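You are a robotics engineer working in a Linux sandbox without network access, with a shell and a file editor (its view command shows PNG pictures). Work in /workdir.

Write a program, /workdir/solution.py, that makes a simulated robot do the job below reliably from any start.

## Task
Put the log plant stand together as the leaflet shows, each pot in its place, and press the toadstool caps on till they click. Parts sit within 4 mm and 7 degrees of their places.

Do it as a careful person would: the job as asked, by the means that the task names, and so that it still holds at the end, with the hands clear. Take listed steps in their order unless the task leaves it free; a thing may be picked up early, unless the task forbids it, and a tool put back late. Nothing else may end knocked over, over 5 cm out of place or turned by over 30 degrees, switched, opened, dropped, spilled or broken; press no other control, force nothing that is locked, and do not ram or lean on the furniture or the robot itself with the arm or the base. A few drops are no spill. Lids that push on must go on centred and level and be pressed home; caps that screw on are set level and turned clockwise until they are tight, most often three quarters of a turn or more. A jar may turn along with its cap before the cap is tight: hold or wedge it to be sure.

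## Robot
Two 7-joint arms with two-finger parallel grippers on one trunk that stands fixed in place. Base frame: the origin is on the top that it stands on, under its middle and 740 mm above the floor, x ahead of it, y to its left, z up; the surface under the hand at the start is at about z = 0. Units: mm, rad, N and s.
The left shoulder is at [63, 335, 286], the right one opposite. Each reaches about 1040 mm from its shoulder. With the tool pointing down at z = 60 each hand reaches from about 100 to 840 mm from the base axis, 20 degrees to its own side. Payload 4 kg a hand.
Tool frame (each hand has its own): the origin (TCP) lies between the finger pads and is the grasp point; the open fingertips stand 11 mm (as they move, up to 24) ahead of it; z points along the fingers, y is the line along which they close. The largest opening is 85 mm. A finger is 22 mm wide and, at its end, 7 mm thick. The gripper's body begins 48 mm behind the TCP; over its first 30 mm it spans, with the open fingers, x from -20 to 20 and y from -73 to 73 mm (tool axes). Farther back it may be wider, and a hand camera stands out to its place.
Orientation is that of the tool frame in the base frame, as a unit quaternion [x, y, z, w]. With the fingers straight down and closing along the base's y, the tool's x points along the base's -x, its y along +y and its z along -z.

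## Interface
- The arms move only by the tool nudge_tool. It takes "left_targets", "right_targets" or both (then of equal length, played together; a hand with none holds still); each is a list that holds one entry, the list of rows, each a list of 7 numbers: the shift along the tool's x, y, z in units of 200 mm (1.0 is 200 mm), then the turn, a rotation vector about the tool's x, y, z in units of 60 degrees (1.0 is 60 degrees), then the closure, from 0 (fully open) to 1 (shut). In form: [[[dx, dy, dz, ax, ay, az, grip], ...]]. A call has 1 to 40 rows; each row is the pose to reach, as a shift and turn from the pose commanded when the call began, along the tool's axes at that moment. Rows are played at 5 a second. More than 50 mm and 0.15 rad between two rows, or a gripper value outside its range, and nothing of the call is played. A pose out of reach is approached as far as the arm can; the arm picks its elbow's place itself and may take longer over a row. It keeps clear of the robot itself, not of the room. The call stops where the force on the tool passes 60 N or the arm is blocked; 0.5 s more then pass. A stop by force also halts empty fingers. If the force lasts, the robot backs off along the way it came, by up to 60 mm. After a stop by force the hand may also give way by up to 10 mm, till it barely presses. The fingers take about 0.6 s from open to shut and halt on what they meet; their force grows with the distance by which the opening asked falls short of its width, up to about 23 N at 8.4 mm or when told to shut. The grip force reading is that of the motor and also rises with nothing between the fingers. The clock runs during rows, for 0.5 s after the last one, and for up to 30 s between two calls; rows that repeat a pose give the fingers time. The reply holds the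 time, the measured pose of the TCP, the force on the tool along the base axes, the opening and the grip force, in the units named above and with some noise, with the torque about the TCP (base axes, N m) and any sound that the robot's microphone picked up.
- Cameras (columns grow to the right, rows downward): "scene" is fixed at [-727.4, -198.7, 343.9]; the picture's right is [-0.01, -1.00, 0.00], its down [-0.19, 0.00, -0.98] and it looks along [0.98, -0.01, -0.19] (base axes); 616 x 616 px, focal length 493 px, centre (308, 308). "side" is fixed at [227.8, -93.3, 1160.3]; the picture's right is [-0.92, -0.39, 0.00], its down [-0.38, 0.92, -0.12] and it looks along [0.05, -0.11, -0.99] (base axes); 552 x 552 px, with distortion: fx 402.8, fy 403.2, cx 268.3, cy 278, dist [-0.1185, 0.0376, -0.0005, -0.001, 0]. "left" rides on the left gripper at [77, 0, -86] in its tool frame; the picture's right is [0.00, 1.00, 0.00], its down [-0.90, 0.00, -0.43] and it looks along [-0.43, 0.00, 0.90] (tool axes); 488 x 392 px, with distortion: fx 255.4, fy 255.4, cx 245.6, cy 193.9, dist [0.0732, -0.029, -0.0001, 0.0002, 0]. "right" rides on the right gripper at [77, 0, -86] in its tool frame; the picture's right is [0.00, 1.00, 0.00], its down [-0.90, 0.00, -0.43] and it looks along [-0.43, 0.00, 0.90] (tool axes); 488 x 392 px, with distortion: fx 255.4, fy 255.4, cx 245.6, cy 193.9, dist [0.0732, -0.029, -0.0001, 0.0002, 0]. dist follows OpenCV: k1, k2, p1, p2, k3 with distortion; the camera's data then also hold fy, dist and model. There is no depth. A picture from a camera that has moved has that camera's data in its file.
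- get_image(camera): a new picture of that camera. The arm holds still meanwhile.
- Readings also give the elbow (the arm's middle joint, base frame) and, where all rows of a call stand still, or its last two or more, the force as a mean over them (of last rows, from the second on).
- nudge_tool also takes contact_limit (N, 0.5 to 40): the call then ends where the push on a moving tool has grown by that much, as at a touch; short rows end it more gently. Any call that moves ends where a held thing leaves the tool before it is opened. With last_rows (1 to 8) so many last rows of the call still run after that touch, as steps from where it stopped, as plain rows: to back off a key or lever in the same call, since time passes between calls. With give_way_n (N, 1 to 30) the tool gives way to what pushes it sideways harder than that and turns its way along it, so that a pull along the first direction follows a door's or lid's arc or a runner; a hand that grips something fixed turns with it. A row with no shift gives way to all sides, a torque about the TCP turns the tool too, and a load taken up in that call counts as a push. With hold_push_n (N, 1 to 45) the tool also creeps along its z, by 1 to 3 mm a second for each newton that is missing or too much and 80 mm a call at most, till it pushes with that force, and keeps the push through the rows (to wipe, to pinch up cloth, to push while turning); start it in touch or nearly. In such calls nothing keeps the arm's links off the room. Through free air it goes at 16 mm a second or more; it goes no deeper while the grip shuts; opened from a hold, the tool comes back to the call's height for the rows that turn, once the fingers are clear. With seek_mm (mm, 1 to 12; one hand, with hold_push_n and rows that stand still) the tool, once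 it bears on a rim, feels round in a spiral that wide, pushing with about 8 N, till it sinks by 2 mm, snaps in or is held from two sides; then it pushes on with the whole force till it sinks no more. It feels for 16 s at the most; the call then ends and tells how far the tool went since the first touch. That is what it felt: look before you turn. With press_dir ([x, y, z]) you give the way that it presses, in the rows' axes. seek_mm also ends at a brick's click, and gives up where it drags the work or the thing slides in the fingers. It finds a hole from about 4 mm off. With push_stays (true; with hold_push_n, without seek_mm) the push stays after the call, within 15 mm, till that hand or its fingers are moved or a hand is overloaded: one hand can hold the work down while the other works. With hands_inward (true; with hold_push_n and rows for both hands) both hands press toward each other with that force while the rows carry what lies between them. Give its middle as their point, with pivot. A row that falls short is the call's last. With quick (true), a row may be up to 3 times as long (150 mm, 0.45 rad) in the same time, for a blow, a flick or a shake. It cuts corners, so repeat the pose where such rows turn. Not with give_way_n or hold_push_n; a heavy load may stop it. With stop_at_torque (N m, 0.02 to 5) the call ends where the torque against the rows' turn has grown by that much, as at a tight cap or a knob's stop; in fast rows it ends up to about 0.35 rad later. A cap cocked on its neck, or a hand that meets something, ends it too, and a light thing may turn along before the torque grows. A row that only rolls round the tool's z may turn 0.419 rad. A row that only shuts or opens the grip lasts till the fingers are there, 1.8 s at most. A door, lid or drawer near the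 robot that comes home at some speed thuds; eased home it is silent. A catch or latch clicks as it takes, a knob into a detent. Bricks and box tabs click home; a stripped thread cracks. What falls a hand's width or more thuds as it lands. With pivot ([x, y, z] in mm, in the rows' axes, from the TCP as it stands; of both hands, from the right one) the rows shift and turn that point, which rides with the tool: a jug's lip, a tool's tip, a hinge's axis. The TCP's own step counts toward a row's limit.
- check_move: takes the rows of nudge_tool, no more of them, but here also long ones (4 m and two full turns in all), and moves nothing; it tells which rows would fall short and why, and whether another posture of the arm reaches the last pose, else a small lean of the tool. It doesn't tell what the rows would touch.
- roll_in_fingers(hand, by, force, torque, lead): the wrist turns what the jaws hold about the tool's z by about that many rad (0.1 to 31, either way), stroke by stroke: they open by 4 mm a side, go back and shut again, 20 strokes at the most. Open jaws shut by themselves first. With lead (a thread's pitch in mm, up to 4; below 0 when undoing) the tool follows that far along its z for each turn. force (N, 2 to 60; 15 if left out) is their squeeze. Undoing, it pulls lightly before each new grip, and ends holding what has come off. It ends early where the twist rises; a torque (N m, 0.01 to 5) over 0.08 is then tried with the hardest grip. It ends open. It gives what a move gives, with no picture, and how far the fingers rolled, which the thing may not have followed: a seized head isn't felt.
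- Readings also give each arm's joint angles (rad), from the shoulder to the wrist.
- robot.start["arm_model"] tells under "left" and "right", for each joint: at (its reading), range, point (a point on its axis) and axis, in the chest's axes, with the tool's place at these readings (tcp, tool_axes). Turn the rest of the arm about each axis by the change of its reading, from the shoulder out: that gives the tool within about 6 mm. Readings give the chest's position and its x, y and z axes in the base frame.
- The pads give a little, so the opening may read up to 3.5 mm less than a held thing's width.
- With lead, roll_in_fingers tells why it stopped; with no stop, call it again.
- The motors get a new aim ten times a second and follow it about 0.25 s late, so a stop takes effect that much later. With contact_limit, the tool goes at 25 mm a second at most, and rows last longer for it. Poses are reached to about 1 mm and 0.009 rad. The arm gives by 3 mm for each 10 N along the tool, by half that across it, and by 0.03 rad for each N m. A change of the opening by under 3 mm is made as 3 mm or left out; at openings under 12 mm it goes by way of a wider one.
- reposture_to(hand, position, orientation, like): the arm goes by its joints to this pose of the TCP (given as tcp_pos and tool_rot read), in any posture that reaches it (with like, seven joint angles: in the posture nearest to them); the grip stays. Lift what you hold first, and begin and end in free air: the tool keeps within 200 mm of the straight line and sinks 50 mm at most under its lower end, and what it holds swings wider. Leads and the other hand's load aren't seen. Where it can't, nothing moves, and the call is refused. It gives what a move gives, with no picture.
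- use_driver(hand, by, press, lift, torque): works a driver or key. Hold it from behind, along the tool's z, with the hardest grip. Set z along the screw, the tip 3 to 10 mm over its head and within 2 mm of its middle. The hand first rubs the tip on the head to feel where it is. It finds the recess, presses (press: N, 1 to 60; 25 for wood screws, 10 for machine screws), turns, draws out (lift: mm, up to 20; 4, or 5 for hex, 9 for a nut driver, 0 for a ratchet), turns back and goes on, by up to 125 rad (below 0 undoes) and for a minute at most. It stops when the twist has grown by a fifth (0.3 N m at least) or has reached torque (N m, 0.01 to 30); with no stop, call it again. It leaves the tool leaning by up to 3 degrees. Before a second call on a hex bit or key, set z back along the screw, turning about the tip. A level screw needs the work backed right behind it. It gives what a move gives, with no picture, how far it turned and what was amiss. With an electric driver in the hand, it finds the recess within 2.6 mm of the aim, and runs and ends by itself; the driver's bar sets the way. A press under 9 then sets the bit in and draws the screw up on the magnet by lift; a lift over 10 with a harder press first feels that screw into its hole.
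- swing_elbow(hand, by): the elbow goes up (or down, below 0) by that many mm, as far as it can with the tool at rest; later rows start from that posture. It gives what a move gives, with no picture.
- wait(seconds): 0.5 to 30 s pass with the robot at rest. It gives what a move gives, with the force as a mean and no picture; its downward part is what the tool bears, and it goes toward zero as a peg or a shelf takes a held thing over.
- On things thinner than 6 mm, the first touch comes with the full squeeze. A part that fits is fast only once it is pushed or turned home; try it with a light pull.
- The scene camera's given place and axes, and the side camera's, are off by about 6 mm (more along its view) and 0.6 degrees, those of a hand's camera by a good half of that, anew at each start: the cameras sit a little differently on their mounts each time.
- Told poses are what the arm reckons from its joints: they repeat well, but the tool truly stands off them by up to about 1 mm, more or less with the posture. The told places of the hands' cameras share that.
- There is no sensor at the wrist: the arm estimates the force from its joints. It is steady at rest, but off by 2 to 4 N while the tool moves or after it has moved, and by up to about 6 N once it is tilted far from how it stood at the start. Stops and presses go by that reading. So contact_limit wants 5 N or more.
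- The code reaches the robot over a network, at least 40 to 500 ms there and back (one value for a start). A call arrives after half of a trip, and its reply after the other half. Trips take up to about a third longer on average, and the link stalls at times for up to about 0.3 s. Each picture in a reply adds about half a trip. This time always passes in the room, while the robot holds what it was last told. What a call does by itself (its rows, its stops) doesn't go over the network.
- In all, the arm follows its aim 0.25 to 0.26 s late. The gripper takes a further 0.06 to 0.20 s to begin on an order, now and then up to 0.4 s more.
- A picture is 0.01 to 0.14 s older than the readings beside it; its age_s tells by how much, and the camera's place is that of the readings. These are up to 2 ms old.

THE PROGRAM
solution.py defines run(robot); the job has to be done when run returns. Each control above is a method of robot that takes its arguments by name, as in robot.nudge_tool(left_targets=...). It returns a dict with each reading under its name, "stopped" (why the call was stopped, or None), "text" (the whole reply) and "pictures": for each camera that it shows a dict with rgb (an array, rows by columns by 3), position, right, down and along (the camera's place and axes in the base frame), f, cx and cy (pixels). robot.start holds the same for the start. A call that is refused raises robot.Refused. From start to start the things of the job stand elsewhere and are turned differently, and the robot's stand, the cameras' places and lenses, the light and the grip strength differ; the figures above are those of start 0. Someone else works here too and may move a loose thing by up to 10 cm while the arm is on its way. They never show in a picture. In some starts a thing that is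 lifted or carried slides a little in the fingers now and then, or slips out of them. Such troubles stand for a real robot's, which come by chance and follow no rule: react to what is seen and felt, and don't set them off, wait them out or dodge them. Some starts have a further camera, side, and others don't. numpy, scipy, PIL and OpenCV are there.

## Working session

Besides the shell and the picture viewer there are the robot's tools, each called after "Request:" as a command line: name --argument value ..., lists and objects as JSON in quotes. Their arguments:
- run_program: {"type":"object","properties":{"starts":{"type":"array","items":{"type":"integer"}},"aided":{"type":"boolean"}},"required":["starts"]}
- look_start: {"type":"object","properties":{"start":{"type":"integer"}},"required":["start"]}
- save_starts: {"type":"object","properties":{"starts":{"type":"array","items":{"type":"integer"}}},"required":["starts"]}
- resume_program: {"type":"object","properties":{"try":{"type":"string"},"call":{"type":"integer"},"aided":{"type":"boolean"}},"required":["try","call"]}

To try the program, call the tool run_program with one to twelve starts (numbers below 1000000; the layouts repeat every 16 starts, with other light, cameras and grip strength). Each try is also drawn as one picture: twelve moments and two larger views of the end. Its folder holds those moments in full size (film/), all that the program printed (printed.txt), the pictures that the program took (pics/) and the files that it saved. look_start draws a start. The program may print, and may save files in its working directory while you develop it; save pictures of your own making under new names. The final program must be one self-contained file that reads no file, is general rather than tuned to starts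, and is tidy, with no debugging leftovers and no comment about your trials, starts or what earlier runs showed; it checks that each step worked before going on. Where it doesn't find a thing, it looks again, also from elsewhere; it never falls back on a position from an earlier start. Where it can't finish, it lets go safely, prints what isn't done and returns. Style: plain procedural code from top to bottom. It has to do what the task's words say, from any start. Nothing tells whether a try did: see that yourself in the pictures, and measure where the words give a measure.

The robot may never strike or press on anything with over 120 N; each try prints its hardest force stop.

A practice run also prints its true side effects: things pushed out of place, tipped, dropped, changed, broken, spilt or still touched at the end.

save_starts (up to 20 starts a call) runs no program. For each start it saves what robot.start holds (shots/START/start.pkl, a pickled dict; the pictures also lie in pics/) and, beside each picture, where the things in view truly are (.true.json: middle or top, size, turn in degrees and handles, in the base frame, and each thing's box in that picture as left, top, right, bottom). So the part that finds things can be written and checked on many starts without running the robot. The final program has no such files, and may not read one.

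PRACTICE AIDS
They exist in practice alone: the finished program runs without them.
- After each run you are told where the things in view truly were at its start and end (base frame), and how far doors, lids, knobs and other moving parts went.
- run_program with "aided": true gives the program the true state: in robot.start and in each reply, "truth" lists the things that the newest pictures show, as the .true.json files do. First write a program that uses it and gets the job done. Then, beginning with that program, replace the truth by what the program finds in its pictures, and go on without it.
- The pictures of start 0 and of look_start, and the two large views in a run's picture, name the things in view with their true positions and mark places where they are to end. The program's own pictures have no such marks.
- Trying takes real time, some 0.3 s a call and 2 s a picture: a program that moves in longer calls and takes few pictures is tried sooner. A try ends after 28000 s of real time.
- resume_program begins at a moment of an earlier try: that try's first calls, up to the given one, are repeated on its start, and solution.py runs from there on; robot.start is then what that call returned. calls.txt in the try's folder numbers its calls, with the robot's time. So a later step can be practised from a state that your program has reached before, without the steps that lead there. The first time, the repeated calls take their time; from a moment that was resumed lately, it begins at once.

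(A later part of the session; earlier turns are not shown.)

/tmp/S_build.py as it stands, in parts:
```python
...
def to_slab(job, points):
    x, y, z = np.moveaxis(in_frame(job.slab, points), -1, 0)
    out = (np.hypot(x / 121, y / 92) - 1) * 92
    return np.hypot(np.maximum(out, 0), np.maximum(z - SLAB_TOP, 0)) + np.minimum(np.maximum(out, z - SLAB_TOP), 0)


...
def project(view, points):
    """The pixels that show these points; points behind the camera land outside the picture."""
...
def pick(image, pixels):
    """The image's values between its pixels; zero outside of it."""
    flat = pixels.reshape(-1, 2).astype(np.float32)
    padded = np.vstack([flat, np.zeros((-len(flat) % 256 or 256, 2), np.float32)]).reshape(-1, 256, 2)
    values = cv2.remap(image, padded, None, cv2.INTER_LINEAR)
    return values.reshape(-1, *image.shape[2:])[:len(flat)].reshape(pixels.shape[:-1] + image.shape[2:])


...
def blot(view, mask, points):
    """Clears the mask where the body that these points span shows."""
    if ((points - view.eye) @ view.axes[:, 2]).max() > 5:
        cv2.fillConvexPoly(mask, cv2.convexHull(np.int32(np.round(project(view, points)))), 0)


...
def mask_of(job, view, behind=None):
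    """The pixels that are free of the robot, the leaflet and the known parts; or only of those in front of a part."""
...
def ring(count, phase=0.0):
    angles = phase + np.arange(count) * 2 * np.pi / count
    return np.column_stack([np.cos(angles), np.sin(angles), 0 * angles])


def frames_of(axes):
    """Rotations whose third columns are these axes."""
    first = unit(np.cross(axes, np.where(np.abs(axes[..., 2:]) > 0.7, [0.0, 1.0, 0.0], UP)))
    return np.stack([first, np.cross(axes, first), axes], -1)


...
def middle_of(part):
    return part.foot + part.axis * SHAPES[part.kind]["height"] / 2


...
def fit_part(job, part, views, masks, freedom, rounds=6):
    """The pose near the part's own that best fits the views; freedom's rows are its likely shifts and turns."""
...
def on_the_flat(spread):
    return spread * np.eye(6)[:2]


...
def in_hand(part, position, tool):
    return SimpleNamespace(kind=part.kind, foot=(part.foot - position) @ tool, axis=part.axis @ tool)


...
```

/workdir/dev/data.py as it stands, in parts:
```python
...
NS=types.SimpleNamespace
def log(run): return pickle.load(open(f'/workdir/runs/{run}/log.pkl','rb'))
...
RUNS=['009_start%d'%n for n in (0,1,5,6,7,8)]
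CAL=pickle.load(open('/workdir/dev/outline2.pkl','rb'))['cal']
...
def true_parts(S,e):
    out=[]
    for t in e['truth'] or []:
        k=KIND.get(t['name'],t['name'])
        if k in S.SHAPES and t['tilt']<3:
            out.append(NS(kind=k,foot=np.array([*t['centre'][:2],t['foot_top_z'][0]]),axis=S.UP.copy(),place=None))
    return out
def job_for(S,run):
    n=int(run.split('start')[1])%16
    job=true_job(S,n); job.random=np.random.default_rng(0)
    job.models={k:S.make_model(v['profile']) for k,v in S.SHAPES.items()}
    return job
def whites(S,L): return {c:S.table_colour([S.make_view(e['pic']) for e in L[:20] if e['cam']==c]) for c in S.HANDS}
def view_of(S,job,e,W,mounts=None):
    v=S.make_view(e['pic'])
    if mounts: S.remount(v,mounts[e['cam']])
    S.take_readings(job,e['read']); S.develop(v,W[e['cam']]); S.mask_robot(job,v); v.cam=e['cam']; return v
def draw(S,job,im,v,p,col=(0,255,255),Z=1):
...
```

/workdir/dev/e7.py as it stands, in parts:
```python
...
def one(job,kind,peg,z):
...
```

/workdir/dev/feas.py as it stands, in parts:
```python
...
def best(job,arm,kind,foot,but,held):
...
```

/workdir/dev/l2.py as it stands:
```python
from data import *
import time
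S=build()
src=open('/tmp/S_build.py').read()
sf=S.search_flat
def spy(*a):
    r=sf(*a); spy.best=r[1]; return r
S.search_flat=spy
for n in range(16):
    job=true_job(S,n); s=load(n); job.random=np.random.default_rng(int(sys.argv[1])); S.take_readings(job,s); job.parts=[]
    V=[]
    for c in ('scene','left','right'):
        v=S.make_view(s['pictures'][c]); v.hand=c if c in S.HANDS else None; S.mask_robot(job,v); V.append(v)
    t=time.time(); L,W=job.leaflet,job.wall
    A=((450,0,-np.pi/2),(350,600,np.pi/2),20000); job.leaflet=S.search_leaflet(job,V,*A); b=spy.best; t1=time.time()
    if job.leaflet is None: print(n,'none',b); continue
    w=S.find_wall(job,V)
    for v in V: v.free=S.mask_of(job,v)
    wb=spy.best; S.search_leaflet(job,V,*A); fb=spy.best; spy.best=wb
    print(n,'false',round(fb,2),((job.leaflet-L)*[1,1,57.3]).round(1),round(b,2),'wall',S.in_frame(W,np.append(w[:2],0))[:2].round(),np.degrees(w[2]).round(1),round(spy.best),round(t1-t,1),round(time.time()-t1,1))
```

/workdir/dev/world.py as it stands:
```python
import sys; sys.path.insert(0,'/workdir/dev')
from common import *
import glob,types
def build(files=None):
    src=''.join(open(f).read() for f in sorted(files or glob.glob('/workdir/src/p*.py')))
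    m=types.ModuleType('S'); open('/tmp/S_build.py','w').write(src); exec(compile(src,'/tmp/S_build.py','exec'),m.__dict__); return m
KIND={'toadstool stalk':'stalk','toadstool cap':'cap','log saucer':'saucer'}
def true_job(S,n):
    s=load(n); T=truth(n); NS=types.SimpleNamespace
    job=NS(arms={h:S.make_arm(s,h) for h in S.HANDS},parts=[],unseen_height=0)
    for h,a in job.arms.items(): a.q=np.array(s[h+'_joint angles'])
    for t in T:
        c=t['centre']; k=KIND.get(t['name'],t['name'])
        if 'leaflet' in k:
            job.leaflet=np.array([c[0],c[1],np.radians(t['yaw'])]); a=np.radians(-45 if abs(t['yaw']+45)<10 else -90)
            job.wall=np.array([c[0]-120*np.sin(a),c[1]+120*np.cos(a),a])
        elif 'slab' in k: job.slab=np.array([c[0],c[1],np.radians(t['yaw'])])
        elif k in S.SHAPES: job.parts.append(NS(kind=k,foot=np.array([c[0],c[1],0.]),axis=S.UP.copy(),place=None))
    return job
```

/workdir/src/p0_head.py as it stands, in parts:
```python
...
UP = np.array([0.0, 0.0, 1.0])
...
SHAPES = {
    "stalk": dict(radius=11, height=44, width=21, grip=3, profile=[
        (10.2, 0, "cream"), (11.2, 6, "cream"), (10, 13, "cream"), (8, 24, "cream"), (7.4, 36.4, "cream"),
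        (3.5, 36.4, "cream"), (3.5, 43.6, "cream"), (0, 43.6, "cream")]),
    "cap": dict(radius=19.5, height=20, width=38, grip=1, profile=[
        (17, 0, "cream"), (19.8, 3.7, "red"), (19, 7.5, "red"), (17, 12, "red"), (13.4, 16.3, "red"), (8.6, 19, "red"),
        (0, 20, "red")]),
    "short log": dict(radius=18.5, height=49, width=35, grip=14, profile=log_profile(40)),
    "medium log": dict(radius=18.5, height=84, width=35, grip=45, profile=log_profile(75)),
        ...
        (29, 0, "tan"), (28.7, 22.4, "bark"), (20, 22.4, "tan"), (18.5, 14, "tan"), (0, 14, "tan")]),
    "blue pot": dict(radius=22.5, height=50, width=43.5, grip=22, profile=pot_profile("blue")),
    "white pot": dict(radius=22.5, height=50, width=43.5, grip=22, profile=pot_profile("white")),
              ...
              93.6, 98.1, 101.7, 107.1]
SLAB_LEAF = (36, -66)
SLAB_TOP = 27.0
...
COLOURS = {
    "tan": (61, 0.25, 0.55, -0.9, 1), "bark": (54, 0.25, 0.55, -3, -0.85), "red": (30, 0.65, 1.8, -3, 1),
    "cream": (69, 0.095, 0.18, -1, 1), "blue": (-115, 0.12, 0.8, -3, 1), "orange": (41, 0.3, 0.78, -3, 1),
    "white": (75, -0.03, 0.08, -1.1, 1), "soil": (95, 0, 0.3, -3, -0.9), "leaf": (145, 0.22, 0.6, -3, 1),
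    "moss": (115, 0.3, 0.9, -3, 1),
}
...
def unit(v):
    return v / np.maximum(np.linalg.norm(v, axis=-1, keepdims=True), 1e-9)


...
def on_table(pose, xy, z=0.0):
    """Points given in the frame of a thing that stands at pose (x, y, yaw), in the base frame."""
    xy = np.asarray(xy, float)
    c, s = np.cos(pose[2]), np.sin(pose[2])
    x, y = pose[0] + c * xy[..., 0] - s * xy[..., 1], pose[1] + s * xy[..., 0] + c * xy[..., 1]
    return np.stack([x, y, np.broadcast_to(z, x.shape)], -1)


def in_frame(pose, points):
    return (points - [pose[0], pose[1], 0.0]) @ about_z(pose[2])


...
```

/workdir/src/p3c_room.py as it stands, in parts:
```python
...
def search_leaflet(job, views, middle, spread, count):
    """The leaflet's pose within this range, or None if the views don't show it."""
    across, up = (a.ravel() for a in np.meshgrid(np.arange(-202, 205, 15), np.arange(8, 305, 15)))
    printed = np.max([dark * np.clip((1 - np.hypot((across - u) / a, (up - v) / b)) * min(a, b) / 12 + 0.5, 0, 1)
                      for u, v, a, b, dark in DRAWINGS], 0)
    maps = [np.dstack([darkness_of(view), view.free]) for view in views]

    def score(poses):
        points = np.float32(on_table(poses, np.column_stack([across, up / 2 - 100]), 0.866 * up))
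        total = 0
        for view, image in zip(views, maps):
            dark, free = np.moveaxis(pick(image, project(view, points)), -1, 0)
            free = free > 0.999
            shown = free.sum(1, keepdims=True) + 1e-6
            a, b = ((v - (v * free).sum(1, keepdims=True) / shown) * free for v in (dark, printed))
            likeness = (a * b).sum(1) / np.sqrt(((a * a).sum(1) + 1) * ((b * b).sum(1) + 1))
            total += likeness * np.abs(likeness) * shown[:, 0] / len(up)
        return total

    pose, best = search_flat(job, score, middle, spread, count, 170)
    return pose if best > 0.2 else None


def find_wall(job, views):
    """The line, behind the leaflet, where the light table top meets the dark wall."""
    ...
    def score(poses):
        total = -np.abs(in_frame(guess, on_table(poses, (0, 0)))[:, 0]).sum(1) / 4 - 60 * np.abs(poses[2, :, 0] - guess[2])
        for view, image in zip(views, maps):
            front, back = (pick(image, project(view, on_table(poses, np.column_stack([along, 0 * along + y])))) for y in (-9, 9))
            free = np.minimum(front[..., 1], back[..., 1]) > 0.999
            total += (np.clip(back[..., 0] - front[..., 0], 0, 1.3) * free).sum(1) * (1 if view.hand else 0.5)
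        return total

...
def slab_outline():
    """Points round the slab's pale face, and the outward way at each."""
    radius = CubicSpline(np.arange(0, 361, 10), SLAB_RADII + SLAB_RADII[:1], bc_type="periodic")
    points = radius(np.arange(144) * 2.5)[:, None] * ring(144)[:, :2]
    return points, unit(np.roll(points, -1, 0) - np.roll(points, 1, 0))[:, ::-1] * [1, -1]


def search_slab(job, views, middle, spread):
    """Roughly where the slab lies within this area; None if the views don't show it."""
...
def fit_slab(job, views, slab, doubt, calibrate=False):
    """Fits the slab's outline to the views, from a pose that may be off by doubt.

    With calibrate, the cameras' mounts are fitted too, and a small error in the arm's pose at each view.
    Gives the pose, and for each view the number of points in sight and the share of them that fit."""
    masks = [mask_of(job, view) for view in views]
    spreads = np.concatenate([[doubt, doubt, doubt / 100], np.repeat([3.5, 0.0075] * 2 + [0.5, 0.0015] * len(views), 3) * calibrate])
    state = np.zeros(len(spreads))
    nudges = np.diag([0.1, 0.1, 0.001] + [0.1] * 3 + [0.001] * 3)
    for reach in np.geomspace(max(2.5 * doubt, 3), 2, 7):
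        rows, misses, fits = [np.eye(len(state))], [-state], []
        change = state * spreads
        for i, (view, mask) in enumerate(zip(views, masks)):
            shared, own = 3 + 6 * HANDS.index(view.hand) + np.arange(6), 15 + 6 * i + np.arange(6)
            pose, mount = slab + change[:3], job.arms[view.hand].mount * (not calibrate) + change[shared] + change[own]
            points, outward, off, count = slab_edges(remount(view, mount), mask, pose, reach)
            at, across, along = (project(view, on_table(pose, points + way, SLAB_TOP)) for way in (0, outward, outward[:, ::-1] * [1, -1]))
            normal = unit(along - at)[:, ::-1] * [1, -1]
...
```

```bash
cd /workdir && sed -i 's/return pose if best > 0.2 else None/return pose if best > 0.3 else None/' src/p3c_room.py && cat > src/p3d_parts.py <<'E'


# ---------------------------------------------------------------- finding the parts

def make_part(kind, foot, axis=UP, place=None):
    return SimpleNamespace(kind=kind, foot=foot, axis=axis, place=place)


def foot_height(kind, axis):
    """How high the middle of a part's foot is above the surface on which the part rests with this axis."""
    radii, heights = np.array([corner[:2] for corner in SHAPES[kind]["profile"]]).T
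    return np.max(radii * np.hypot(*axis[:2]) - heights * axis[2])


def rest_axes(kind):
    """The ways in which a fallen part may come to lie."""
    axes = []
    for tilt in np.radians(SHAPES[kind]["rests"]):
        axes += list(np.sin(tilt) * ring(1 if tilt > 3 else 16) + np.cos(tilt) * UP)
    return axes


def colour_votes(job, kind, views, masks, feet, axis):
    """How well the views' colours agree with a part that has its foot at each of these places."""
    faces, frame = job.models[kind].faces[:90], frames_of(axis)
    colours = faces[:, 7].astype(int)
    votes, seen = np.zeros(len(feet)), np.zeros(len(feet))
    for view, mask in zip(views, masks):
        which = np.flatnonzero(pick(mask, project(view, feet + axis * SHAPES[kind]["height"] / 2)) > 0)
        areas = np.maximum(unit(view.eye - feet[which]) @ frame @ faces[:, 3:6].T, 0) * faces[:, 6]
        pixels = project(view, feet[which, None] + faces[:, :3] @ frame.T)
        weights = areas / areas.sum(1, keepdims=True) * pick(mask, pixels)
        seen[which] += weights.sum(1)
        for c in np.unique(colours):
            votes[which] += np.sum(pick(view.colours[c], pixels[:, colours == c]) * weights[:, colours == c], 1)
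    return (votes - 0.3) / (seen + 0.3)


def likely_places(job, kind, views, masks, cells, axes):
    """Parts of this kind, at the places among these cells where the colours speak for one, the likeliest first."""
    faces = job.models[kind].faces
    telling = faces[faces[:, 7] != list(COLOURS).index("white")]
    key = np.average(telling[:, 2], weights=telling[:, 6])
    hints = [np.dstack([cv2.dilate(view.colours[np.unique(telling[:, 7]).astype(int)].max(0), np.ones((5, 5))) * mask, mask])
             for view, mask in zip(views, masks)]
    floors = cells + np.where(to_slab(job, cells + SLAB_TOP / 2 * UP) < 0, SLAB_TOP, 0)[:, None] * UP
    found, hinted = [], {}
    for axis in axes:
        height = round(foot_height(kind, axis) + key * axis[2], 1)
        if height not in hinted:
            hint, seen = sum(pick(image, project(view, floors + height * UP)) for view, image in zip(views, hints)).T
            hinted[height] = floors[hint > 0.1 * seen + 0.1] + height * UP
        feet = hinted[height] - key * axis
        votes = colour_votes(job, kind, views, masks, feet, axis)
        found += [(votes[i], make_part(kind, feet[i], axis)) for i in np.argsort(-votes)[:600] if votes[i] > -0.35]
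    places = []
    for _, part in sorted(found, key=lambda one: -one[0]):
        if all(np.linalg.norm(middle_of(part) - middle_of(other)) > 1.3 * SHAPES[kind]["radius"] for other in places):
            places.append(part)
    return places


def resting_freedom(part, spread):
    """The shifts and turns that a part's pose may be off by while it rests on something."""
    if abs(part.axis[2]) > 0.99:
        return on_the_flat(spread)
    across = unit(np.cross(UP, part.axis))
    return np.vstack([on_the_flat(spread), [0, 0, 0.3 * spread, 0, 0, 0], [0, 0, 0, *(0.04 * spread * UP)], [0, 0, 0, *(0.02 * spread * across)]])


def refit(job, part, views, freedom):
    """Fits a part to the three views that show it best."""
    middle = middle_of(part)
    views = [view for view in views if pick(view.free, project(view, middle[None]))[0] > 0.9]
    views = sorted(views, key=lambda view: np.linalg.norm(view.eye - middle))[:3]
    return fit_part(job, part, views, [mask_of(job, view, part) for view in views], freedom)
E
python - <<'E'
s=open('/workdir/src/p0_head.py').read()
s=s.replace('grip=3, profile=[\n        (10.2','grip=3, rests=[97], profile=[\n        (10.2')
s=s.replace('grip=1, profile','grip=1, rests=[180], profile')
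s=s.replace('grip=3, profile=[\n        (29,','grip=3, rests=[90, 180], profile=[\n        (29,')
s=s.replace(', profile=log_profile',', rests=[91], profile=log_profile').replace(', profile=pot_profile',', rests=[80], profile=pot_profile')
open('/workdir/src/p0_head.py','w').write(s)
s=open('/workdir/dev/data.py').read()
s=s.replace("v.cam=e['cam']; return v","v.cam=v.hand=e['cam']; return v")
open('/workdir/dev/data.py','w').write(s)
E
cat > dev/s1.py <<'E'
from data import *
import time
S=build(); np.set_printoptions(linewidth=200,suppress=True,precision=2)
sf=S.search_flat
def spy(job,score,*a):
    r=sf(job,score,*a); spy.best=r[1]; spy.score=score; return r
S.search_flat=spy
for run in RUNS:
    L=log(run); job=job_for(S,run); W=whites(S,L); truth=job.slab; parts=job.parts; job.parts=[]
    V=[view_of(S,job,e,W) for e in L if e['tag']=='survey']; C=[view_of(S,job,e,W) for e in L if e['tag']=='cal']
    t=time.time(); p=S.search_slab(job,V,S.on_table(job.wall,(0,-420))[:2],450); b=spy.best
    d=(p-truth)*[1,1,57.3]; d[2]=(d[2]+180)%360-180
    print(run,d,round(b),'flip',spy.score((p+[0,0,np.pi])[:,None,None]),round(time.time()-t,1))
    t=time.time(); f=S.fit_slab(job,V+C,p,6,True); d=(f.pose-truth)*[1,1,57.3]; d[2]=(d[2]+180)%360-180
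    print('  ',d,f.mounts[0]/[1,1,1,.003,.003,.003],f.mounts[1]/[1,1,1,.003,.003,.003],round(time.time()-t,1))
    print('  ',' '*18,CAL[run][1]['left']/[1,1,1,.003,.003,.003],CAL[run][1]['right']/[1,1,1,.003,.003,.003])
    print('  ',f.counts.astype(int),'\n  ',f.shares,'\n  ',f.strains.round(1))
    w=S.find_wall(job,V); print('   wall',S.in_frame(job.wall,np.append(w[:2],0))[:2].round(),np.degrees(w[2]).round(1),round(spy.best))
    q=S.search_leaflet(job,V,job.leaflet+[8,5,.03],(25,25,.1),300); print('   leaflet',(q-job.leaflet)*[1,1,57.3],spy.best)
E
cd dev && python s1.py
```

```text
009_start0 [ 1.55 -1.21 -4.1 ] 123 flip [76.9] 0.3
   [ 0.29  0.26 -0.11] [-2.38 -0.08 -7.89  1.48  1.81 -0.4 ] [ 0.95  2.37  1.72  1.49 -0.31  0.92] 0.3
                      [-1.6  -0.1  -7.96  1.49  0.91 -0.35] [0.63 1.58 1.35 0.55 0.22 1.  ]
   [134   0  33 126  25  13   0  48 144 144 144  94  97  93 144 144 144  91  92  91] 
   [0.87 0.   1.   0.8  1.   1.   0.   0.98 0.96 0.99 0.98 0.97 0.99 1.   1.   0.99 0.97 0.96 0.98 0.98] 
   [1.1 0.  0.8 1.2 0.6 0.3 0.  0.3 0.7 0.5 1.1 1.3 0.7 1.  0.6 1.2 1.7 1.  1.2 0.9]
   wall [-0.  1.] -45.2 163
   leaflet [-0.98  2.65 -0.41] 0.6510443466047653
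009_start1 [-4.46 -2.81 -4.19] 178 flip [96.41] 0.3
   [ 0.06 -0.26 -0.17] [ 5.97  2.87  4.08 -0.14 -0.88  2.49] [ 0.86  1.72  0.85  1.21 -1.13  0.64] 0.3
                      [ 6.13  2.96  4.1  -0.02 -0.91  2.43] [ 0.89  1.6   0.82  1.13 -1.05  0.5 ]
   [144  50 108  65  50  88  33  36 144 128 144  90  90  83 144 132 144  91  92  90] 
   [0.92 1.   0.63 0.94 0.92 0.94 1.   0.94 0.97 0.99 0.96 0.96 0.97 0.99 0.98 0.96 0.99 1.   0.98 0.99] 
   [0.7 0.4 0.7 0.3 0.2 0.4 0.6 0.2 1.1 1.2 1.  0.9 0.7 1.6 0.7 1.1 0.9 1.4 1.1 1.5]
   wall [ 0. -9.] -90.3 112
   leaflet [ 0.8   0.61 -0.33] 0.7457744431420605
009_start5 [ 6.43 -1.57 -4.23] 147 flip [105.52] 0.3
   [ 0.48 -0.25 -0.13] [-0.43  3.24  5.19  2.58  1.31  3.67] [-0.82  0.45 -5.66  1.72 -0.09  1.34] 0.2
                      [-0.02  2.43  4.84  1.64  1.05  3.26] [-0.73  0.21 -5.75  1.41 -0.01  0.94]
   [144 104  74  48   0  66 144 144 138  88  89 144 143 144  95] 
   [0.62 0.74 0.89 1.   0.   0.39 0.91 0.99 0.93 1.   0.98 0.91 0.94 0.98 0.99] 
   [1.7 0.4 0.7 0.6 0.  0.9 0.9 1.1 1.7 1.  1.4 0.8 1.4 1.6 1.5]
   wall [6. 1.] -45.5 120
   leaflet [-1.08  1.28  0.39] 0.9001399964553111
009_start6 [ 0.73 -1.68 -2.45] 201 flip [127.71] 0.3
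   [0.17 0.57 0.57] [-0.7  -5.61 -0.36 -1.62  1.96 -0.69] [-2.89  1.85  1.12  2.29  1.9   0.88] 0.3
                      [-0.76 -5.19 -0.26 -0.96  1.51  1.39] [-2.81  0.37  0.65  0.25  1.01  2.79]
   [144   0   0  97  96 144 144 144 135 144  88  93  90 132 144 144  91  88] 
   [0.82 0.   0.   0.84 0.72 0.62 0.3  0.99 0.99 0.96 0.94 0.99 1.   0.92 0.83 0.97 1.   0.99] 
   [1.6 0.  0.  1.7 0.4 0.6 0.2 1.2 1.  1.7 1.8 1.  2.1 1.8 1.3 1.5 1.7 1.1]
   wall [-3. -5.] -45.2 65
   leaflet [0.   4.15 0.02] 0.4519950291344937
009_start7 [ 5.86  2.71 -3.27] 198 flip [105.15] 0.3
   [-0.32 -0.27 -0.33] [-4.55  2.55  6.5   1.58 -0.18  2.2 ] [ 1.56  2.52 -1.37  1.13  2.84  0.63] 0.3
                      [-4.21  2.06  6.37  0.95 -0.63  2.14] [ 1.65  1.6  -1.67 -0.01  2.65  0.94]
   [144  84  81  90  76  46  92 144 127 144  88  86  75 131 144 130  92  94  90] 
   [0.93 0.8  0.99 0.91 0.59 0.52 0.6  0.96 0.94 0.98 0.99 1.   0.97 0.98 0.97 0.89 0.98 0.95 0.99] 
   [0.5 0.6 0.8 0.4 0.8 0.3 0.5 0.9 0.7 1.2 1.4 1.2 1.7 0.6 0.9 1.4 1.5 0.7 1.6]
   wall [-1.  0.] -45.2 36
   leaflet [-1.55  0.69  0.43] 0.7437595415252778
009_start8 [ 2.7   2.81 -5.34] 170 flip [103.67] 0.3
   [-0.39  0.29  0.18] [-1.67 -0.93 -1.92  1.   -1.63  0.19] [ 0.94  0.71 -4.32  2.38  2.39  1.07] 0.3
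                      [-1.75 -0.93 -1.97  0.99 -1.48  0.31] [ 1.43  0.46 -4.41  2.22  1.87  1.19]
   [144  83  28  62  79 102  38   0 136 144 144  92  92  91 144 144 144  93  97  91] 
   [0.76 0.73 0.96 0.95 0.92 0.71 0.76 0.   0.98 0.97 0.93 1.   0.97 0.99 0.92 0.88 0.88 1.   0.95 0.97] 
   [1.5 0.5 0.1 0.2 0.4 0.7 0.5 0.  1.  0.4 0.4 0.8 0.5 0.7 0.3 0.8 0.6 0.4 1.4 0.7]
   wall [ 1. -7.] -45.2 63
   leaflet [-3.06  0.46  0.31] 0.7161467291484418
```

```bash
cd /workdir && sed -i 's/SLAB_LEAF = (36, -66)/SLAB_LEAF = (32, -67)/' src/p0_head.py && sed -i 's/for reach in np.geomspace(max(2.5 \* doubt, 3), 2, 7):/for reach in np.geomspace(max(2.5 * doubt, 3), 2, 20 if calibrate else 7):/' src/p3c_room.py && cd dev && python s1.py | grep -A2 -E "^009" | cut -c1-130 && cat > s2.py <<'E'
from data import *
import time
S=build(); np.set_printoptions(linewidth=200,suppress=True,precision=2)
for run in RUNS:
    L=log(run); job=job_for(S,run); W=whites(S,L); T=job.parts; job.parts=[]; job.slab=CAL[run][0]
    V=[view_of(S,job,e,W,CAL[run][1]) for e in L if e['tag'] in('survey',)]
    M=[S.mask_of(job,v) for v in V]
    for v,m in zip(V,M): S.blot(v,m,np.vstack([S.on_table(job.slab,S.slab_outline()[0]*1.08,z) for z in (0,27)]))
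    cells=S.on_table(job.wall,np.mgrid[-560:560:5,-790:-30:5].reshape(2,-1).T); t=time.time()
    print(run)
    for kind in S.SHAPES:
        P=S.likely_places(job,kind,V,M,cells[S.to_slab(job,cells+5*S.UP)>0],[S.UP]); out=[]
        for p in P[:6]:
            f=S.refit(job,p,V,S.on_the_flat(4)); q=min(T,key=lambda q:np.linalg.norm(q.foot-f.foot)); d=np.linalg.norm(q.foot-f.foot)
            if f.edges+f.colours>0.45 or (q.kind==kind and d<15): out.append('%s%s %.0f (%.2f %.2f %.1f)'%('*' if q.kind==kind and d<15 else '',q.kind[:3]+q.kind[-1] if d<30 else '?',d,f.edges,f.colours,f.seen))
        print('  %-10s'%kind,len(P),' | '.join(out))
    print(time.time()-t)
E
python s2.py
```

```text
009_start0 [ 4.73 -2.86 -2.85] 124 flip [79.62] 0.3
   [ 0.3   0.27 -0.1 ] [-2.4  -0.08 -7.91  1.46  1.82 -0.39] [ 0.9   2.26  1.67  1.36 -0.25  0.94] 0.7
                      [-1.6  -0.1  -7.96  1.49  0.91 -0.35] [0.63 1.58 1.35 0.55 0.22 1.  ]
--
009_start1 [-5.42 -2.96 -1.19] 175 flip [91.94] 0.4
   [ 0.06 -0.26 -0.16] [ 5.95  2.81  4.06 -0.21 -0.84  2.49] [ 0.84  1.72  0.85  1.21 -1.11  0.64] 0.9
                      [ 6.13  2.96  4.1  -0.02 -0.91  2.43] [ 0.89  1.6   0.82  1.13 -1.05  0.5 ]
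--
009_start5 [ 6.47 -3.01 -5.21] 147 flip [99.6] 0.3
   [ 0.49 -0.26 -0.14] [-0.43  3.04  5.02  2.27  1.32  3.64] [-0.91  0.38 -5.69  1.63 -0.01  1.37] 0.7
                      [-0.02  2.43  4.84  1.64  1.05  3.26] [-0.73  0.21 -5.75  1.41 -0.01  0.94]
--
009_start6 [-0.58 -2.84 -2.88] 202 flip [120.41] 0.3
   [0.17 0.57 0.57] [-0.66 -5.68 -0.4  -1.73  1.93 -0.75] [-2.91  1.79  1.08  2.2   1.92  0.88] 0.9
                      [-0.76 -5.19 -0.26 -0.96  1.51  1.39] [-2.81  0.37  0.65  0.25  1.01  2.79]
--
009_start7 [ 6.49  3.77 -0.64] 197 flip [98.62] 0.3
   [-0.31 -0.27 -0.32] [-4.5   2.53  6.5   1.57 -0.25  2.15] [ 1.52  2.48 -1.39  1.06  2.91  0.6 ] 0.7
                      [-4.21  2.06  6.37  0.95 -0.63  2.14] [ 1.65  1.6  -1.67 -0.01  2.65  0.94]
--
009_start8 [ 3.3  -2.78  1.63] 171 flip [82.] 0.3
   [-0.39  0.29  0.19] [-1.69 -0.96 -1.95  0.95 -1.59  0.17] [ 0.95  0.62 -4.37  2.26  2.39  1.08] 0.8
                      [-1.75 -0.93 -1.97  0.99 -1.48  0.31] [ 1.43  0.46 -4.41  2.22  1.87  1.19]
009_start0
  stalk      5 *stak 1 (0.70 0.62 3.0) | *stak 1 (0.59 0.59 3.0) | *stak 2 (0.69 0.62 3.0) | *stak 1 (0.68 0.62 3.0) | *stak 1 (0.59 0.59 3.0)
  cap        2 *capp 0 (1.47 0.60 3.0) | *capp 1 (1.42 0.62 3.0)
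  short log  17 *shog 0 (1.26 0.75 2.0) | medg 1 (0.97 0.59 3.0) | talg 1 (0.83 0.43 2.7) | saur 13 (0.38 0.44 2.8) | saur 11 (0.38 0.40 3.0) | saur 13 (0.42 0.45 2.0)
  medium log 17 *medg 0 (1.37 0.76 3.0) | talg 1 (1.05 0.57 3.0) | talg 12 (0.59 0.47 3.0) | ? 367 (0.01 0.64 1.0) | ? 359 (-0.03 0.53 1.0)
  tall log   9 *talg 1 (1.39 0.69 3.0) | ? 360 (-0.02 0.65 0.9) | ? 355 (-0.02 0.58 0.9) | medg 0 (0.91 0.14 3.0) | ? 354 (-0.02 0.51 0.9)
  saucer     8 *saur 1 (1.15 0.83 3.0) | *saur 1 (1.14 0.85 2.7) | *saur 1 (1.09 0.86 2.0)
  blue pot   2 *blut 1 (0.86 0.42 2.8) | whit 2 (0.95 0.01 1.0)
  white pot  16 *whit 2 (0.95 0.27 1.0)
  orange pot 2 *orat 1 (0.95 0.38 3.0) | whit 2 (0.95 0.01 1.0)
2.3049135208129883
009_start1
  stalk      5 *stak 1 (0.61 0.63 3.0) | *stak 1 (0.53 0.42 3.0) | *stak 0 (0.60 0.64 3.0) | *stak 0 (0.53 0.42 3.0) | *stak 1 (0.65 0.67 2.6)
  cap        2 *capp 1 (1.40 0.55 3.0) | *capp 1 (1.40 0.54 2.0)
  short log  18 *shog 1 (1.24 0.72 2.0) | saur 17 (0.20 0.37 3.0) | saur 12 (0.27 0.40 2.5) | medg 1 (0.89 0.43 3.0) | talg 1 (0.85 0.30 2.0) | saur 7 (0.28 0.28 2.8)
  medium log 13 *medg 0 (1.32 0.74 2.7) | talg 1 (1.00 0.57 2.0) | *medg 1 (1.32 0.74 2.7) | talg 17 (0.40 0.21 2.0)
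  tall log   5 *talg 1 (1.38 0.78 2.0) | medg 0 (0.94 0.20 2.4) | *talg 2 (0.92 0.65 2.0)
  saucer     7 *saur 0 (1.06 0.83 3.0) | *saur 0 (0.98 0.78 2.7) | *saur 2 (1.00 0.72 3.0)
  blue pot   1 *blut 1 (0.80 0.27 3.0)
  white pot  7 *whit 0 (0.61 0.21 3.0)
  orange pot 1 *orat 1 (0.88 0.40 3.0)
2.2143735885620117
009_start5
  stalk      3 *stak 0 (0.76 0.67 3.0) | *stak 1 (0.73 0.48 2.0) | *stak 1 (0.76 0.66 3.0)
  cap        2 *capp 1 (1.53 0.66 2.0) | *capp 2 (1.47 0.68 1.8)
  short log  17 *shog 0 (1.46 0.78 3.0) | saur 12 (0.41 0.63 3.0) | medg 11 (0.64 0.86 0.9) | saur 3 (0.33 0.29 2.9) | saur 10 (0.31 0.58 3.0) | saur 11 (0.37 0.39 2.0)
  medium log 10 talg 0 (1.00 0.52 1.6) | *medg 1 (1.39 0.85 0.8) | ? 242 (0.92 0.27 1.0) | saur 13 (0.29 0.24 3.0) | saur 13 (0.28 0.24 3.0) | saur 27 (0.29 0.19 1.0)
  tall log   8 *talg 0 (1.36 0.60 2.0) | medg 1 (0.96 0.30 0.8) | ? 242 (1.36 0.25 1.0) | *talg 4 (1.14 0.61 1.0)
  saucer     6 *saur 2 (1.05 0.89 3.0) | *saur 1 (1.04 0.80 2.8) | *saur 1 (1.15 0.83 2.0) | medg 19 (0.62 0.33 0.7) | ? 244 (0.58 0.04 1.0)
  blue pot   1 *blut 1 (0.92 0.29 3.0)
  white pot  7 *whit 2 (0.72 0.26 2.7)
  orange pot 1 *orat 1 (0.96 0.39 2.8)
1.899940013885498
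009_start6
  stalk      4 *stak 4 (0.45 0.55 2.7) | *stak 4 (0.59 0.48 1.8) | *stak 4 (0.44 0.55 2.7) | *stak 4 (0.58 0.49 1.8)
  cap        2 *capp 3 (1.28 0.53 2.7) | *capp 3 (1.52 0.57 2.0)
  short log  16 *shog 3 (1.16 0.72 3.0) | medg 10 (0.74 0.89 1.0) | saur 14 (0.26 0.38 2.0) | talg 3 (0.73 0.47 3.0) | saur 13 (0.20 0.36 3.0)
  medium log 16 talg 5 (1.02 0.59 2.9) | *medg 3 (1.25 0.83 1.0) | ? 440 (-0.01 0.56 1.0)
  tall log   14 *talg 4 (1.23 0.66 2.6) | medg 0 (0.83 0.39 1.0)
  saucer     6 *saur 2 (0.98 0.79 3.0) | *saur 2 (0.99 0.77 3.0) | *saur 3 (0.97 0.75 2.5) | medg 15 (0.74 0.21 1.0)
  blue pot   1 *blut 3 (0.90 0.35 3.0)
  white pot  4 *whit 1 (0.60 0.22 2.8)
  orange pot 1 *orat 3 (0.82 0.34 3.0)
1.7624144554138184
009_start7
  stalk      2 *stak 1 (0.57 0.57 2.0) | *stak 1 (0.56 0.57 2.0)
  cap        2 *capp 1 (1.47 0.61 2.0) | *capp 1 (1.36 0.58 2.0)
  short log  16 *shog 1 (1.32 0.70 2.9) | medg 1 (0.74 0.78 2.0) | saur 10 (0.23 0.52 3.0) | saur 13 (0.31 0.46 3.0) | talg 8 (0.74 0.39 2.0)
  medium log 12 talg 20 (0.93 0.74 2.0) | *medg 0 (1.20 0.75 2.0) | talg 1 (1.15 0.51 2.0) | ? 170 (0.53 0.20 1.0)
  tall log   9 *talg 1 (1.56 0.72 2.0) | medg 0 (0.76 0.05 2.0)
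  saucer     7 *saur 2 (1.11 0.85 3.0) | *saur 1 (1.13 0.81 3.0) | *saur 1 (1.11 0.77 3.0) | ? 175 (0.56 0.13 1.0)
  blue pot   2 *blut 2 (0.92 0.36 3.0) | whit 2 (0.84 -0.07 3.0)
  white pot  9 *whit 2 (0.84 0.26 3.0)
  orange pot 2 *orat 3 (0.94 0.41 3.0) | whit 2 (0.84 -0.07 3.0)
1.9253289699554443
009_start8
  stalk      4 *stak 1 (0.54 0.60 2.9) | *stak 0 (0.49 0.45 2.6) | *stak 1 (0.49 0.44 2.6) | *stak 1 (0.54 0.60 2.9)
  cap        2 *capp 1 (1.41 0.54 3.0) | *capp 1 (1.35 0.56 3.0)
  short log  23 talg 2 (0.78 0.50 3.0) | medg 1 (0.68 0.73 2.0) | *shog 1 (1.20 0.71 2.7) | saur 11 (0.31 0.52 2.0) | saur 12 (0.36 0.44 2.8)
  medium log 19 *medg 1 (1.24 0.70 2.6) | talg 2 (1.01 0.57 3.0) | talg 1 (1.04 0.55 3.0) | ? 31 (0.26 0.25 3.0)
  tall log   17 *talg 1 (1.48 0.64 3.0) | medg 1 (0.67 -0.10 2.7) | *talg 4 (1.08 0.53 3.0)
  saucer     8 *saur 2 (1.04 0.85 2.8) | *saur 1 (1.05 0.80 2.8) | *saur 1 (1.00 0.77 2.0)
  blue pot   2 *blut 1 (0.89 0.29 3.0) | whit 1 (0.76 -0.14 3.0)
  white pot  5 *whit 1 (0.76 0.28 3.0)
  orange pot 2 *orat 1 (0.95 0.48 2.6) | whit 1 (0.76 -0.14 3.0)
2.1924281120300293
```

```bash
cd /workdir
cd dev && cat > f3.py <<'E'
from data import *
import time,collections
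S=build(); R=collections.defaultdict(list); rng=np.random.default_rng(1); H=collections.defaultdict(list)
for run in RUNS:
    L=log(run); job=job_for(S,run); W=whites(S,L); ref=None
    for i,e in enumerate(L):
        stage=e['tag'].split(' ')[-1]; kind=' '.join(e['tag'].split(' ')[:-1])
        if stage not in ('hover','open','after','shut','held','over'): continue
        v=view_of(S,job,e,W,CAL[run][1]); arm=job.arms[e['cam']]; A=true_parts(S,e)
        P=[p for p in A if p.kind==kind]
        if not P: continue
        p=min(P,key=lambda p:np.linalg.norm(p.foot-arm.position-[0,0,-100*(stage in('hover','after'))]))
        if np.linalg.norm(p.foot[:2]-arm.position[:2])>(45 if stage=='hover' else 60): continue
        k=kind.split(' ')[-1] if 'log' in kind else kind; one=np.ones_like(v.free)
        if stage=='shut':
            f=S.fit_part(job,p,[v],[one],S.on_the_flat(2)); ref=(S.in_hand(f,arm.position,arm.rot),(f.foot-p.foot)@arm.rot,kind); R[k,stage].append([f.edges,f.colours,np.linalg.norm(f.foot-p.foot)])
        elif stage in('held','over'):
            if ref is None or ref[2]!=kind: continue
            q=NS(kind=kind,foot=arm.position+arm.rot@ref[0].foot+rng.choice([0,3,8])*S.UP,axis=arm.rot@ref[0].axis)
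            f=S.fit_part(job,q,[v],[one],[[0,0,8,0,0,0]]); d=f.foot[2]-(arm.position+arm.rot@ref[0].foot)[2]; H[k].append(d); R[k,'held'].append([f.edges,f.colours,abs(d)])
            if abs(d)>1.5: print(run,i,e['tag'],round(d,1),'truth',round(p.foot[2]-(arm.position+arm.rot@ref[0].foot)[2],1))
        else:
            f=S.fit_part(job,p,[v],[v.free],S.on_the_flat(4)); R[k,stage].append([f.edges,f.colours,np.linalg.norm(f.foot-p.foot)])
            for _ in range(3):
                a=rng.uniform(0,6.28); q=NS(kind=kind,foot=p.foot+(S.SHAPES[kind]['radius']*2+15)*np.array([np.cos(a),np.sin(a),0]),axis=S.UP)
                if stage!='after' and min(np.linalg.norm(q.foot[:2]-o.foot[:2]) for o in A)>45:
                    f=S.fit_part(job,q,[v],[v.free],S.on_the_flat(4))
                    if f.seen>0.5: R[k,'absent'].append([f.edges,f.colours,0])
np.set_printoptions(linewidth=200,suppress=True,precision=2)
for k in sorted(R):
    a=np.array(R[k]); a=np.c_[a,a[:,0]+a[:,1]]; print('%-20s'%' '.join(k),'%3d'%len(a),'edges',np.percentile(a[:,0],[0,50,100]),'col',np.percentile(a[:,1],[0,50,100]),'sum',np.percentile(a[:,3],[0,50,100]),'err',a[:,2].max().round(1))
E
python f3.py
```

```text
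009_start1 30 stalk over -3.0 truth -1.0
009_start5 30 cap held -2.3 truth -0.4
009_start5 31 cap over -2.2 truth -0.9
009_start5 62 saucer held -1.8 truth -1.2
009_start5 74 saucer held -1.8 truth 0.2
009_start5 75 saucer over -1.8 truth -0.3
009_start5 81 blue pot over 1.7 truth 0.7
009_start5 92 orange pot held -2.0 truth 0.4
009_start5 93 orange pot over -1.7 truth 0.1
009_start6 82 saucer held -1.8 truth 0.5
009_start6 83 saucer over -1.5 truth 0.3
009_start6 88 blue pot held 7.7 truth 0.2
009_start6 89 blue pot over 7.7 truth 0.2
009_start6 94 white pot held 1.5 truth -0.3
009_start6 95 white pot over 2.2 truth 0.3
009_start7 29 stalk over -1.7 truth -0.1
009_start7 70 saucer held -6.7 truth -7.1
009_start7 71 saucer over -7.1 truth -7.1
009_start7 83 saucer held -3.2 truth 0.2
009_start7 84 saucer over -2.7 truth -0.1
009_start7 89 blue pot held -2.2 truth -0.2
009_start7 90 blue pot over -3.2 truth -0.4
009_start7 109 orange pot held 3.8 truth 0.1
009_start7 110 orange pot over 1.6 truth -1.1
009_start8 54 medium log over 1.6 truth 0.3
009_start8 65 saucer held -3.7 truth -0.3
009_start8 66 saucer over -1.7 truth -0.1
009_start8 77 saucer held -2.3 truth -0.7
009_start8 78 saucer over -2.1 truth 0.2
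009_start8 89 white pot held -3.5 truth -0.4
009_start8 90 white pot over -4.2 truth 0.2
009_start8 95 orange pot held -1.8 truth 0.1
blue pot absent       22 edges [-0.06  0.03  0.14] col [-0.99 -0.9  -0.67] sum [-0.96 -0.85 -0.63] err 0.0
blue pot after         5 edges [0.88 1.05 1.39] col [0.07 0.18 0.31] sum [0.95 1.23 1.69] err 2.2
blue pot held         10 edges [0.41 0.67 0.83] col [0.02 0.12 0.22] sum [0.51 0.76 0.96] err 7.7
blue pot hover         5 edges [0.89 0.95 1.24] col [0.3  0.33 0.4 ] sum [1.25 1.27 1.63] err 2.9
blue pot open          5 edges [0.88 0.93 1.12] col [0.31 0.36 0.51] sum [1.23 1.43 1.48] err 3.0
blue pot shut          5 edges [0.74 0.78 1.  ] col [0.32 0.38 0.5 ] sum [1.1  1.27 1.37] err 2.4
cap absent            58 edges [-0.02  0.05  0.27] col [-1.   -1.   -0.12] sum [-1.02 -0.95 -0.08] err 0.0
cap after             12 edges [1.09 1.3  1.56] col [0.57 0.62 0.68] sum [1.76 1.92 2.2 ] err 2.2
cap held              24 edges [0.6  0.95 1.2 ] col [0.43 0.62 0.69] sum [1.06 1.56 1.83] err 2.3
cap hover             13 edges [1.31 1.39 1.46] col [0.6  0.63 0.68] sum [1.92 2.04 2.08] err 2.9
cap open              12 edges [0.4  1.29 1.44] col [-1.    0.62  0.7 ] sum [-0.6   1.93  2.02] err 6.5
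cap shut              12 edges [0.24 1.07 1.31] col [-1.    0.63  0.68] sum [-0.76  1.72  1.92] err 3.2
log absent            97 edges [-0.05  0.04  0.53] col [-1.   -1.    0.55] sum [-1.01 -0.9   1.08] err 0.0
log after             18 edges [0.81 1.01 1.34] col [0.76 0.9  0.93] sum [1.7  1.92 2.26] err 2.2
log held              36 edges [0.38 0.84 1.18] col [0.06 0.46 0.89] sum [0.81 1.33 1.94] err 1.6
log hover             18 edges [1.2  1.44 1.63] col [0.77 0.86 0.91] sum [2.06 2.31 2.46] err 1.8
log open              18 edges [1.11 1.4  1.69] col [0.44 0.71 0.93] sum [1.7  2.11 2.41] err 2.3
log shut              18 edges [0.76 1.05 1.25] col [0.29 0.54 0.86] sum [1.08 1.58 1.99] err 2.3
orange pot absent     38 edges [-0.04  0.03  0.19] col [-0.98 -0.87 -0.68] sum [-0.98 -0.86 -0.64] err 0.0
orange pot after       6 edges [0.88 0.93 1.04] col [0.35 0.38 0.47] sum [1.25 1.3  1.45] err 2.1
orange pot held       12 edges [0.38 0.81 0.93] col [0.31 0.44 0.55] sum [0.69 1.27 1.4 ] err 3.8
orange pot hover       7 edges [1.07 1.14 1.2 ] col [0.31 0.38 0.48] sum [1.47 1.5  1.58] err 2.6
orange pot open        7 edges [0.95 1.08 1.1 ] col [0.29 0.35 0.52] sum [1.24 1.44 1.6 ] err 3.0
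orange pot shut        7 edges [0.77 0.91 0.96] col [0.3  0.35 0.56] sum [1.08 1.27 1.48] err 2.5
saucer absent         98 edges [-0.09  0.02  0.13] col [-1.   -1.   -0.39] sum [-1.   -0.97 -0.29] err 0.0
saucer after          17 edges [0.8  0.89 1.08] col [0.79 0.85 0.94] sum [1.66 1.75 1.87] err 2.8
saucer held           34 edges [0.55 0.74 1.01] col [0.06 0.58 0.82] sum [0.63 1.3  1.73] err 7.1
saucer hover          19 edges [0.97 1.06 1.32] col [0.53 0.79 0.9 ] sum [1.57 1.83 2.16] err 3.1
saucer open           19 edges [0.82 0.97 1.26] col [0.23 0.59 0.68] sum [1.15 1.53 1.85] err 2.9
saucer shut           19 edges [0.75 0.9  1.18] col [0.09 0.53 0.67] sum [0.84 1.41 1.76] err 2.7
stalk after           12 edges [0.42 0.72 0.94] col [-0.45  0.14  0.85] sum [-0.04  0.86  1.75] err 2.2
stalk held            24 edges [0.27 0.67 1.12] col [-0.84  0.25  0.81] sum [-0.43  1.03  1.68] err 3.0
stalk hover           12 edges [0.5  0.68 0.86] col [0.72 0.83 0.87] sum [1.34 1.54 1.58] err 1.4
stalk open            12 edges [0.51 0.97 1.27] col [0.51 0.8  0.92] sum [1.25 1.74 1.96] err 1.7
stalk shut            12 edges [0.42 0.84 1.04] col [-0.24  0.35  0.8 ] sum [0.55 1.11 1.58] err 1.8
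white pot absent      31 edges [-0.    0.02  0.06] col [-0.71 -0.47  0.01] sum [-0.69 -0.43  0.05] err 0.0
white pot after        5 edges [0.92 1.04 1.17] col [0.11 0.17 0.21] sum [1.08 1.22 1.38] err 2.0
white pot held        10 edges [0.31 0.67 0.77] col [0.02 0.15 0.2 ] sum [0.49 0.8  0.96] err 4.2
white pot hover        6 edges [0.59 0.82 0.99] col [0.2  0.23 0.25] sum [0.83 1.03 1.25] err 2.9
white pot open         6 edges [0.8  0.87 0.97] col [0.06 0.19 0.26] sum [0.92 1.07 1.14] err 3.0
white pot shut         6 edges [0.49 0.77 0.95] col [0.14 0.2  0.24] sum [0.67 0.99 1.09] err 2.6
```

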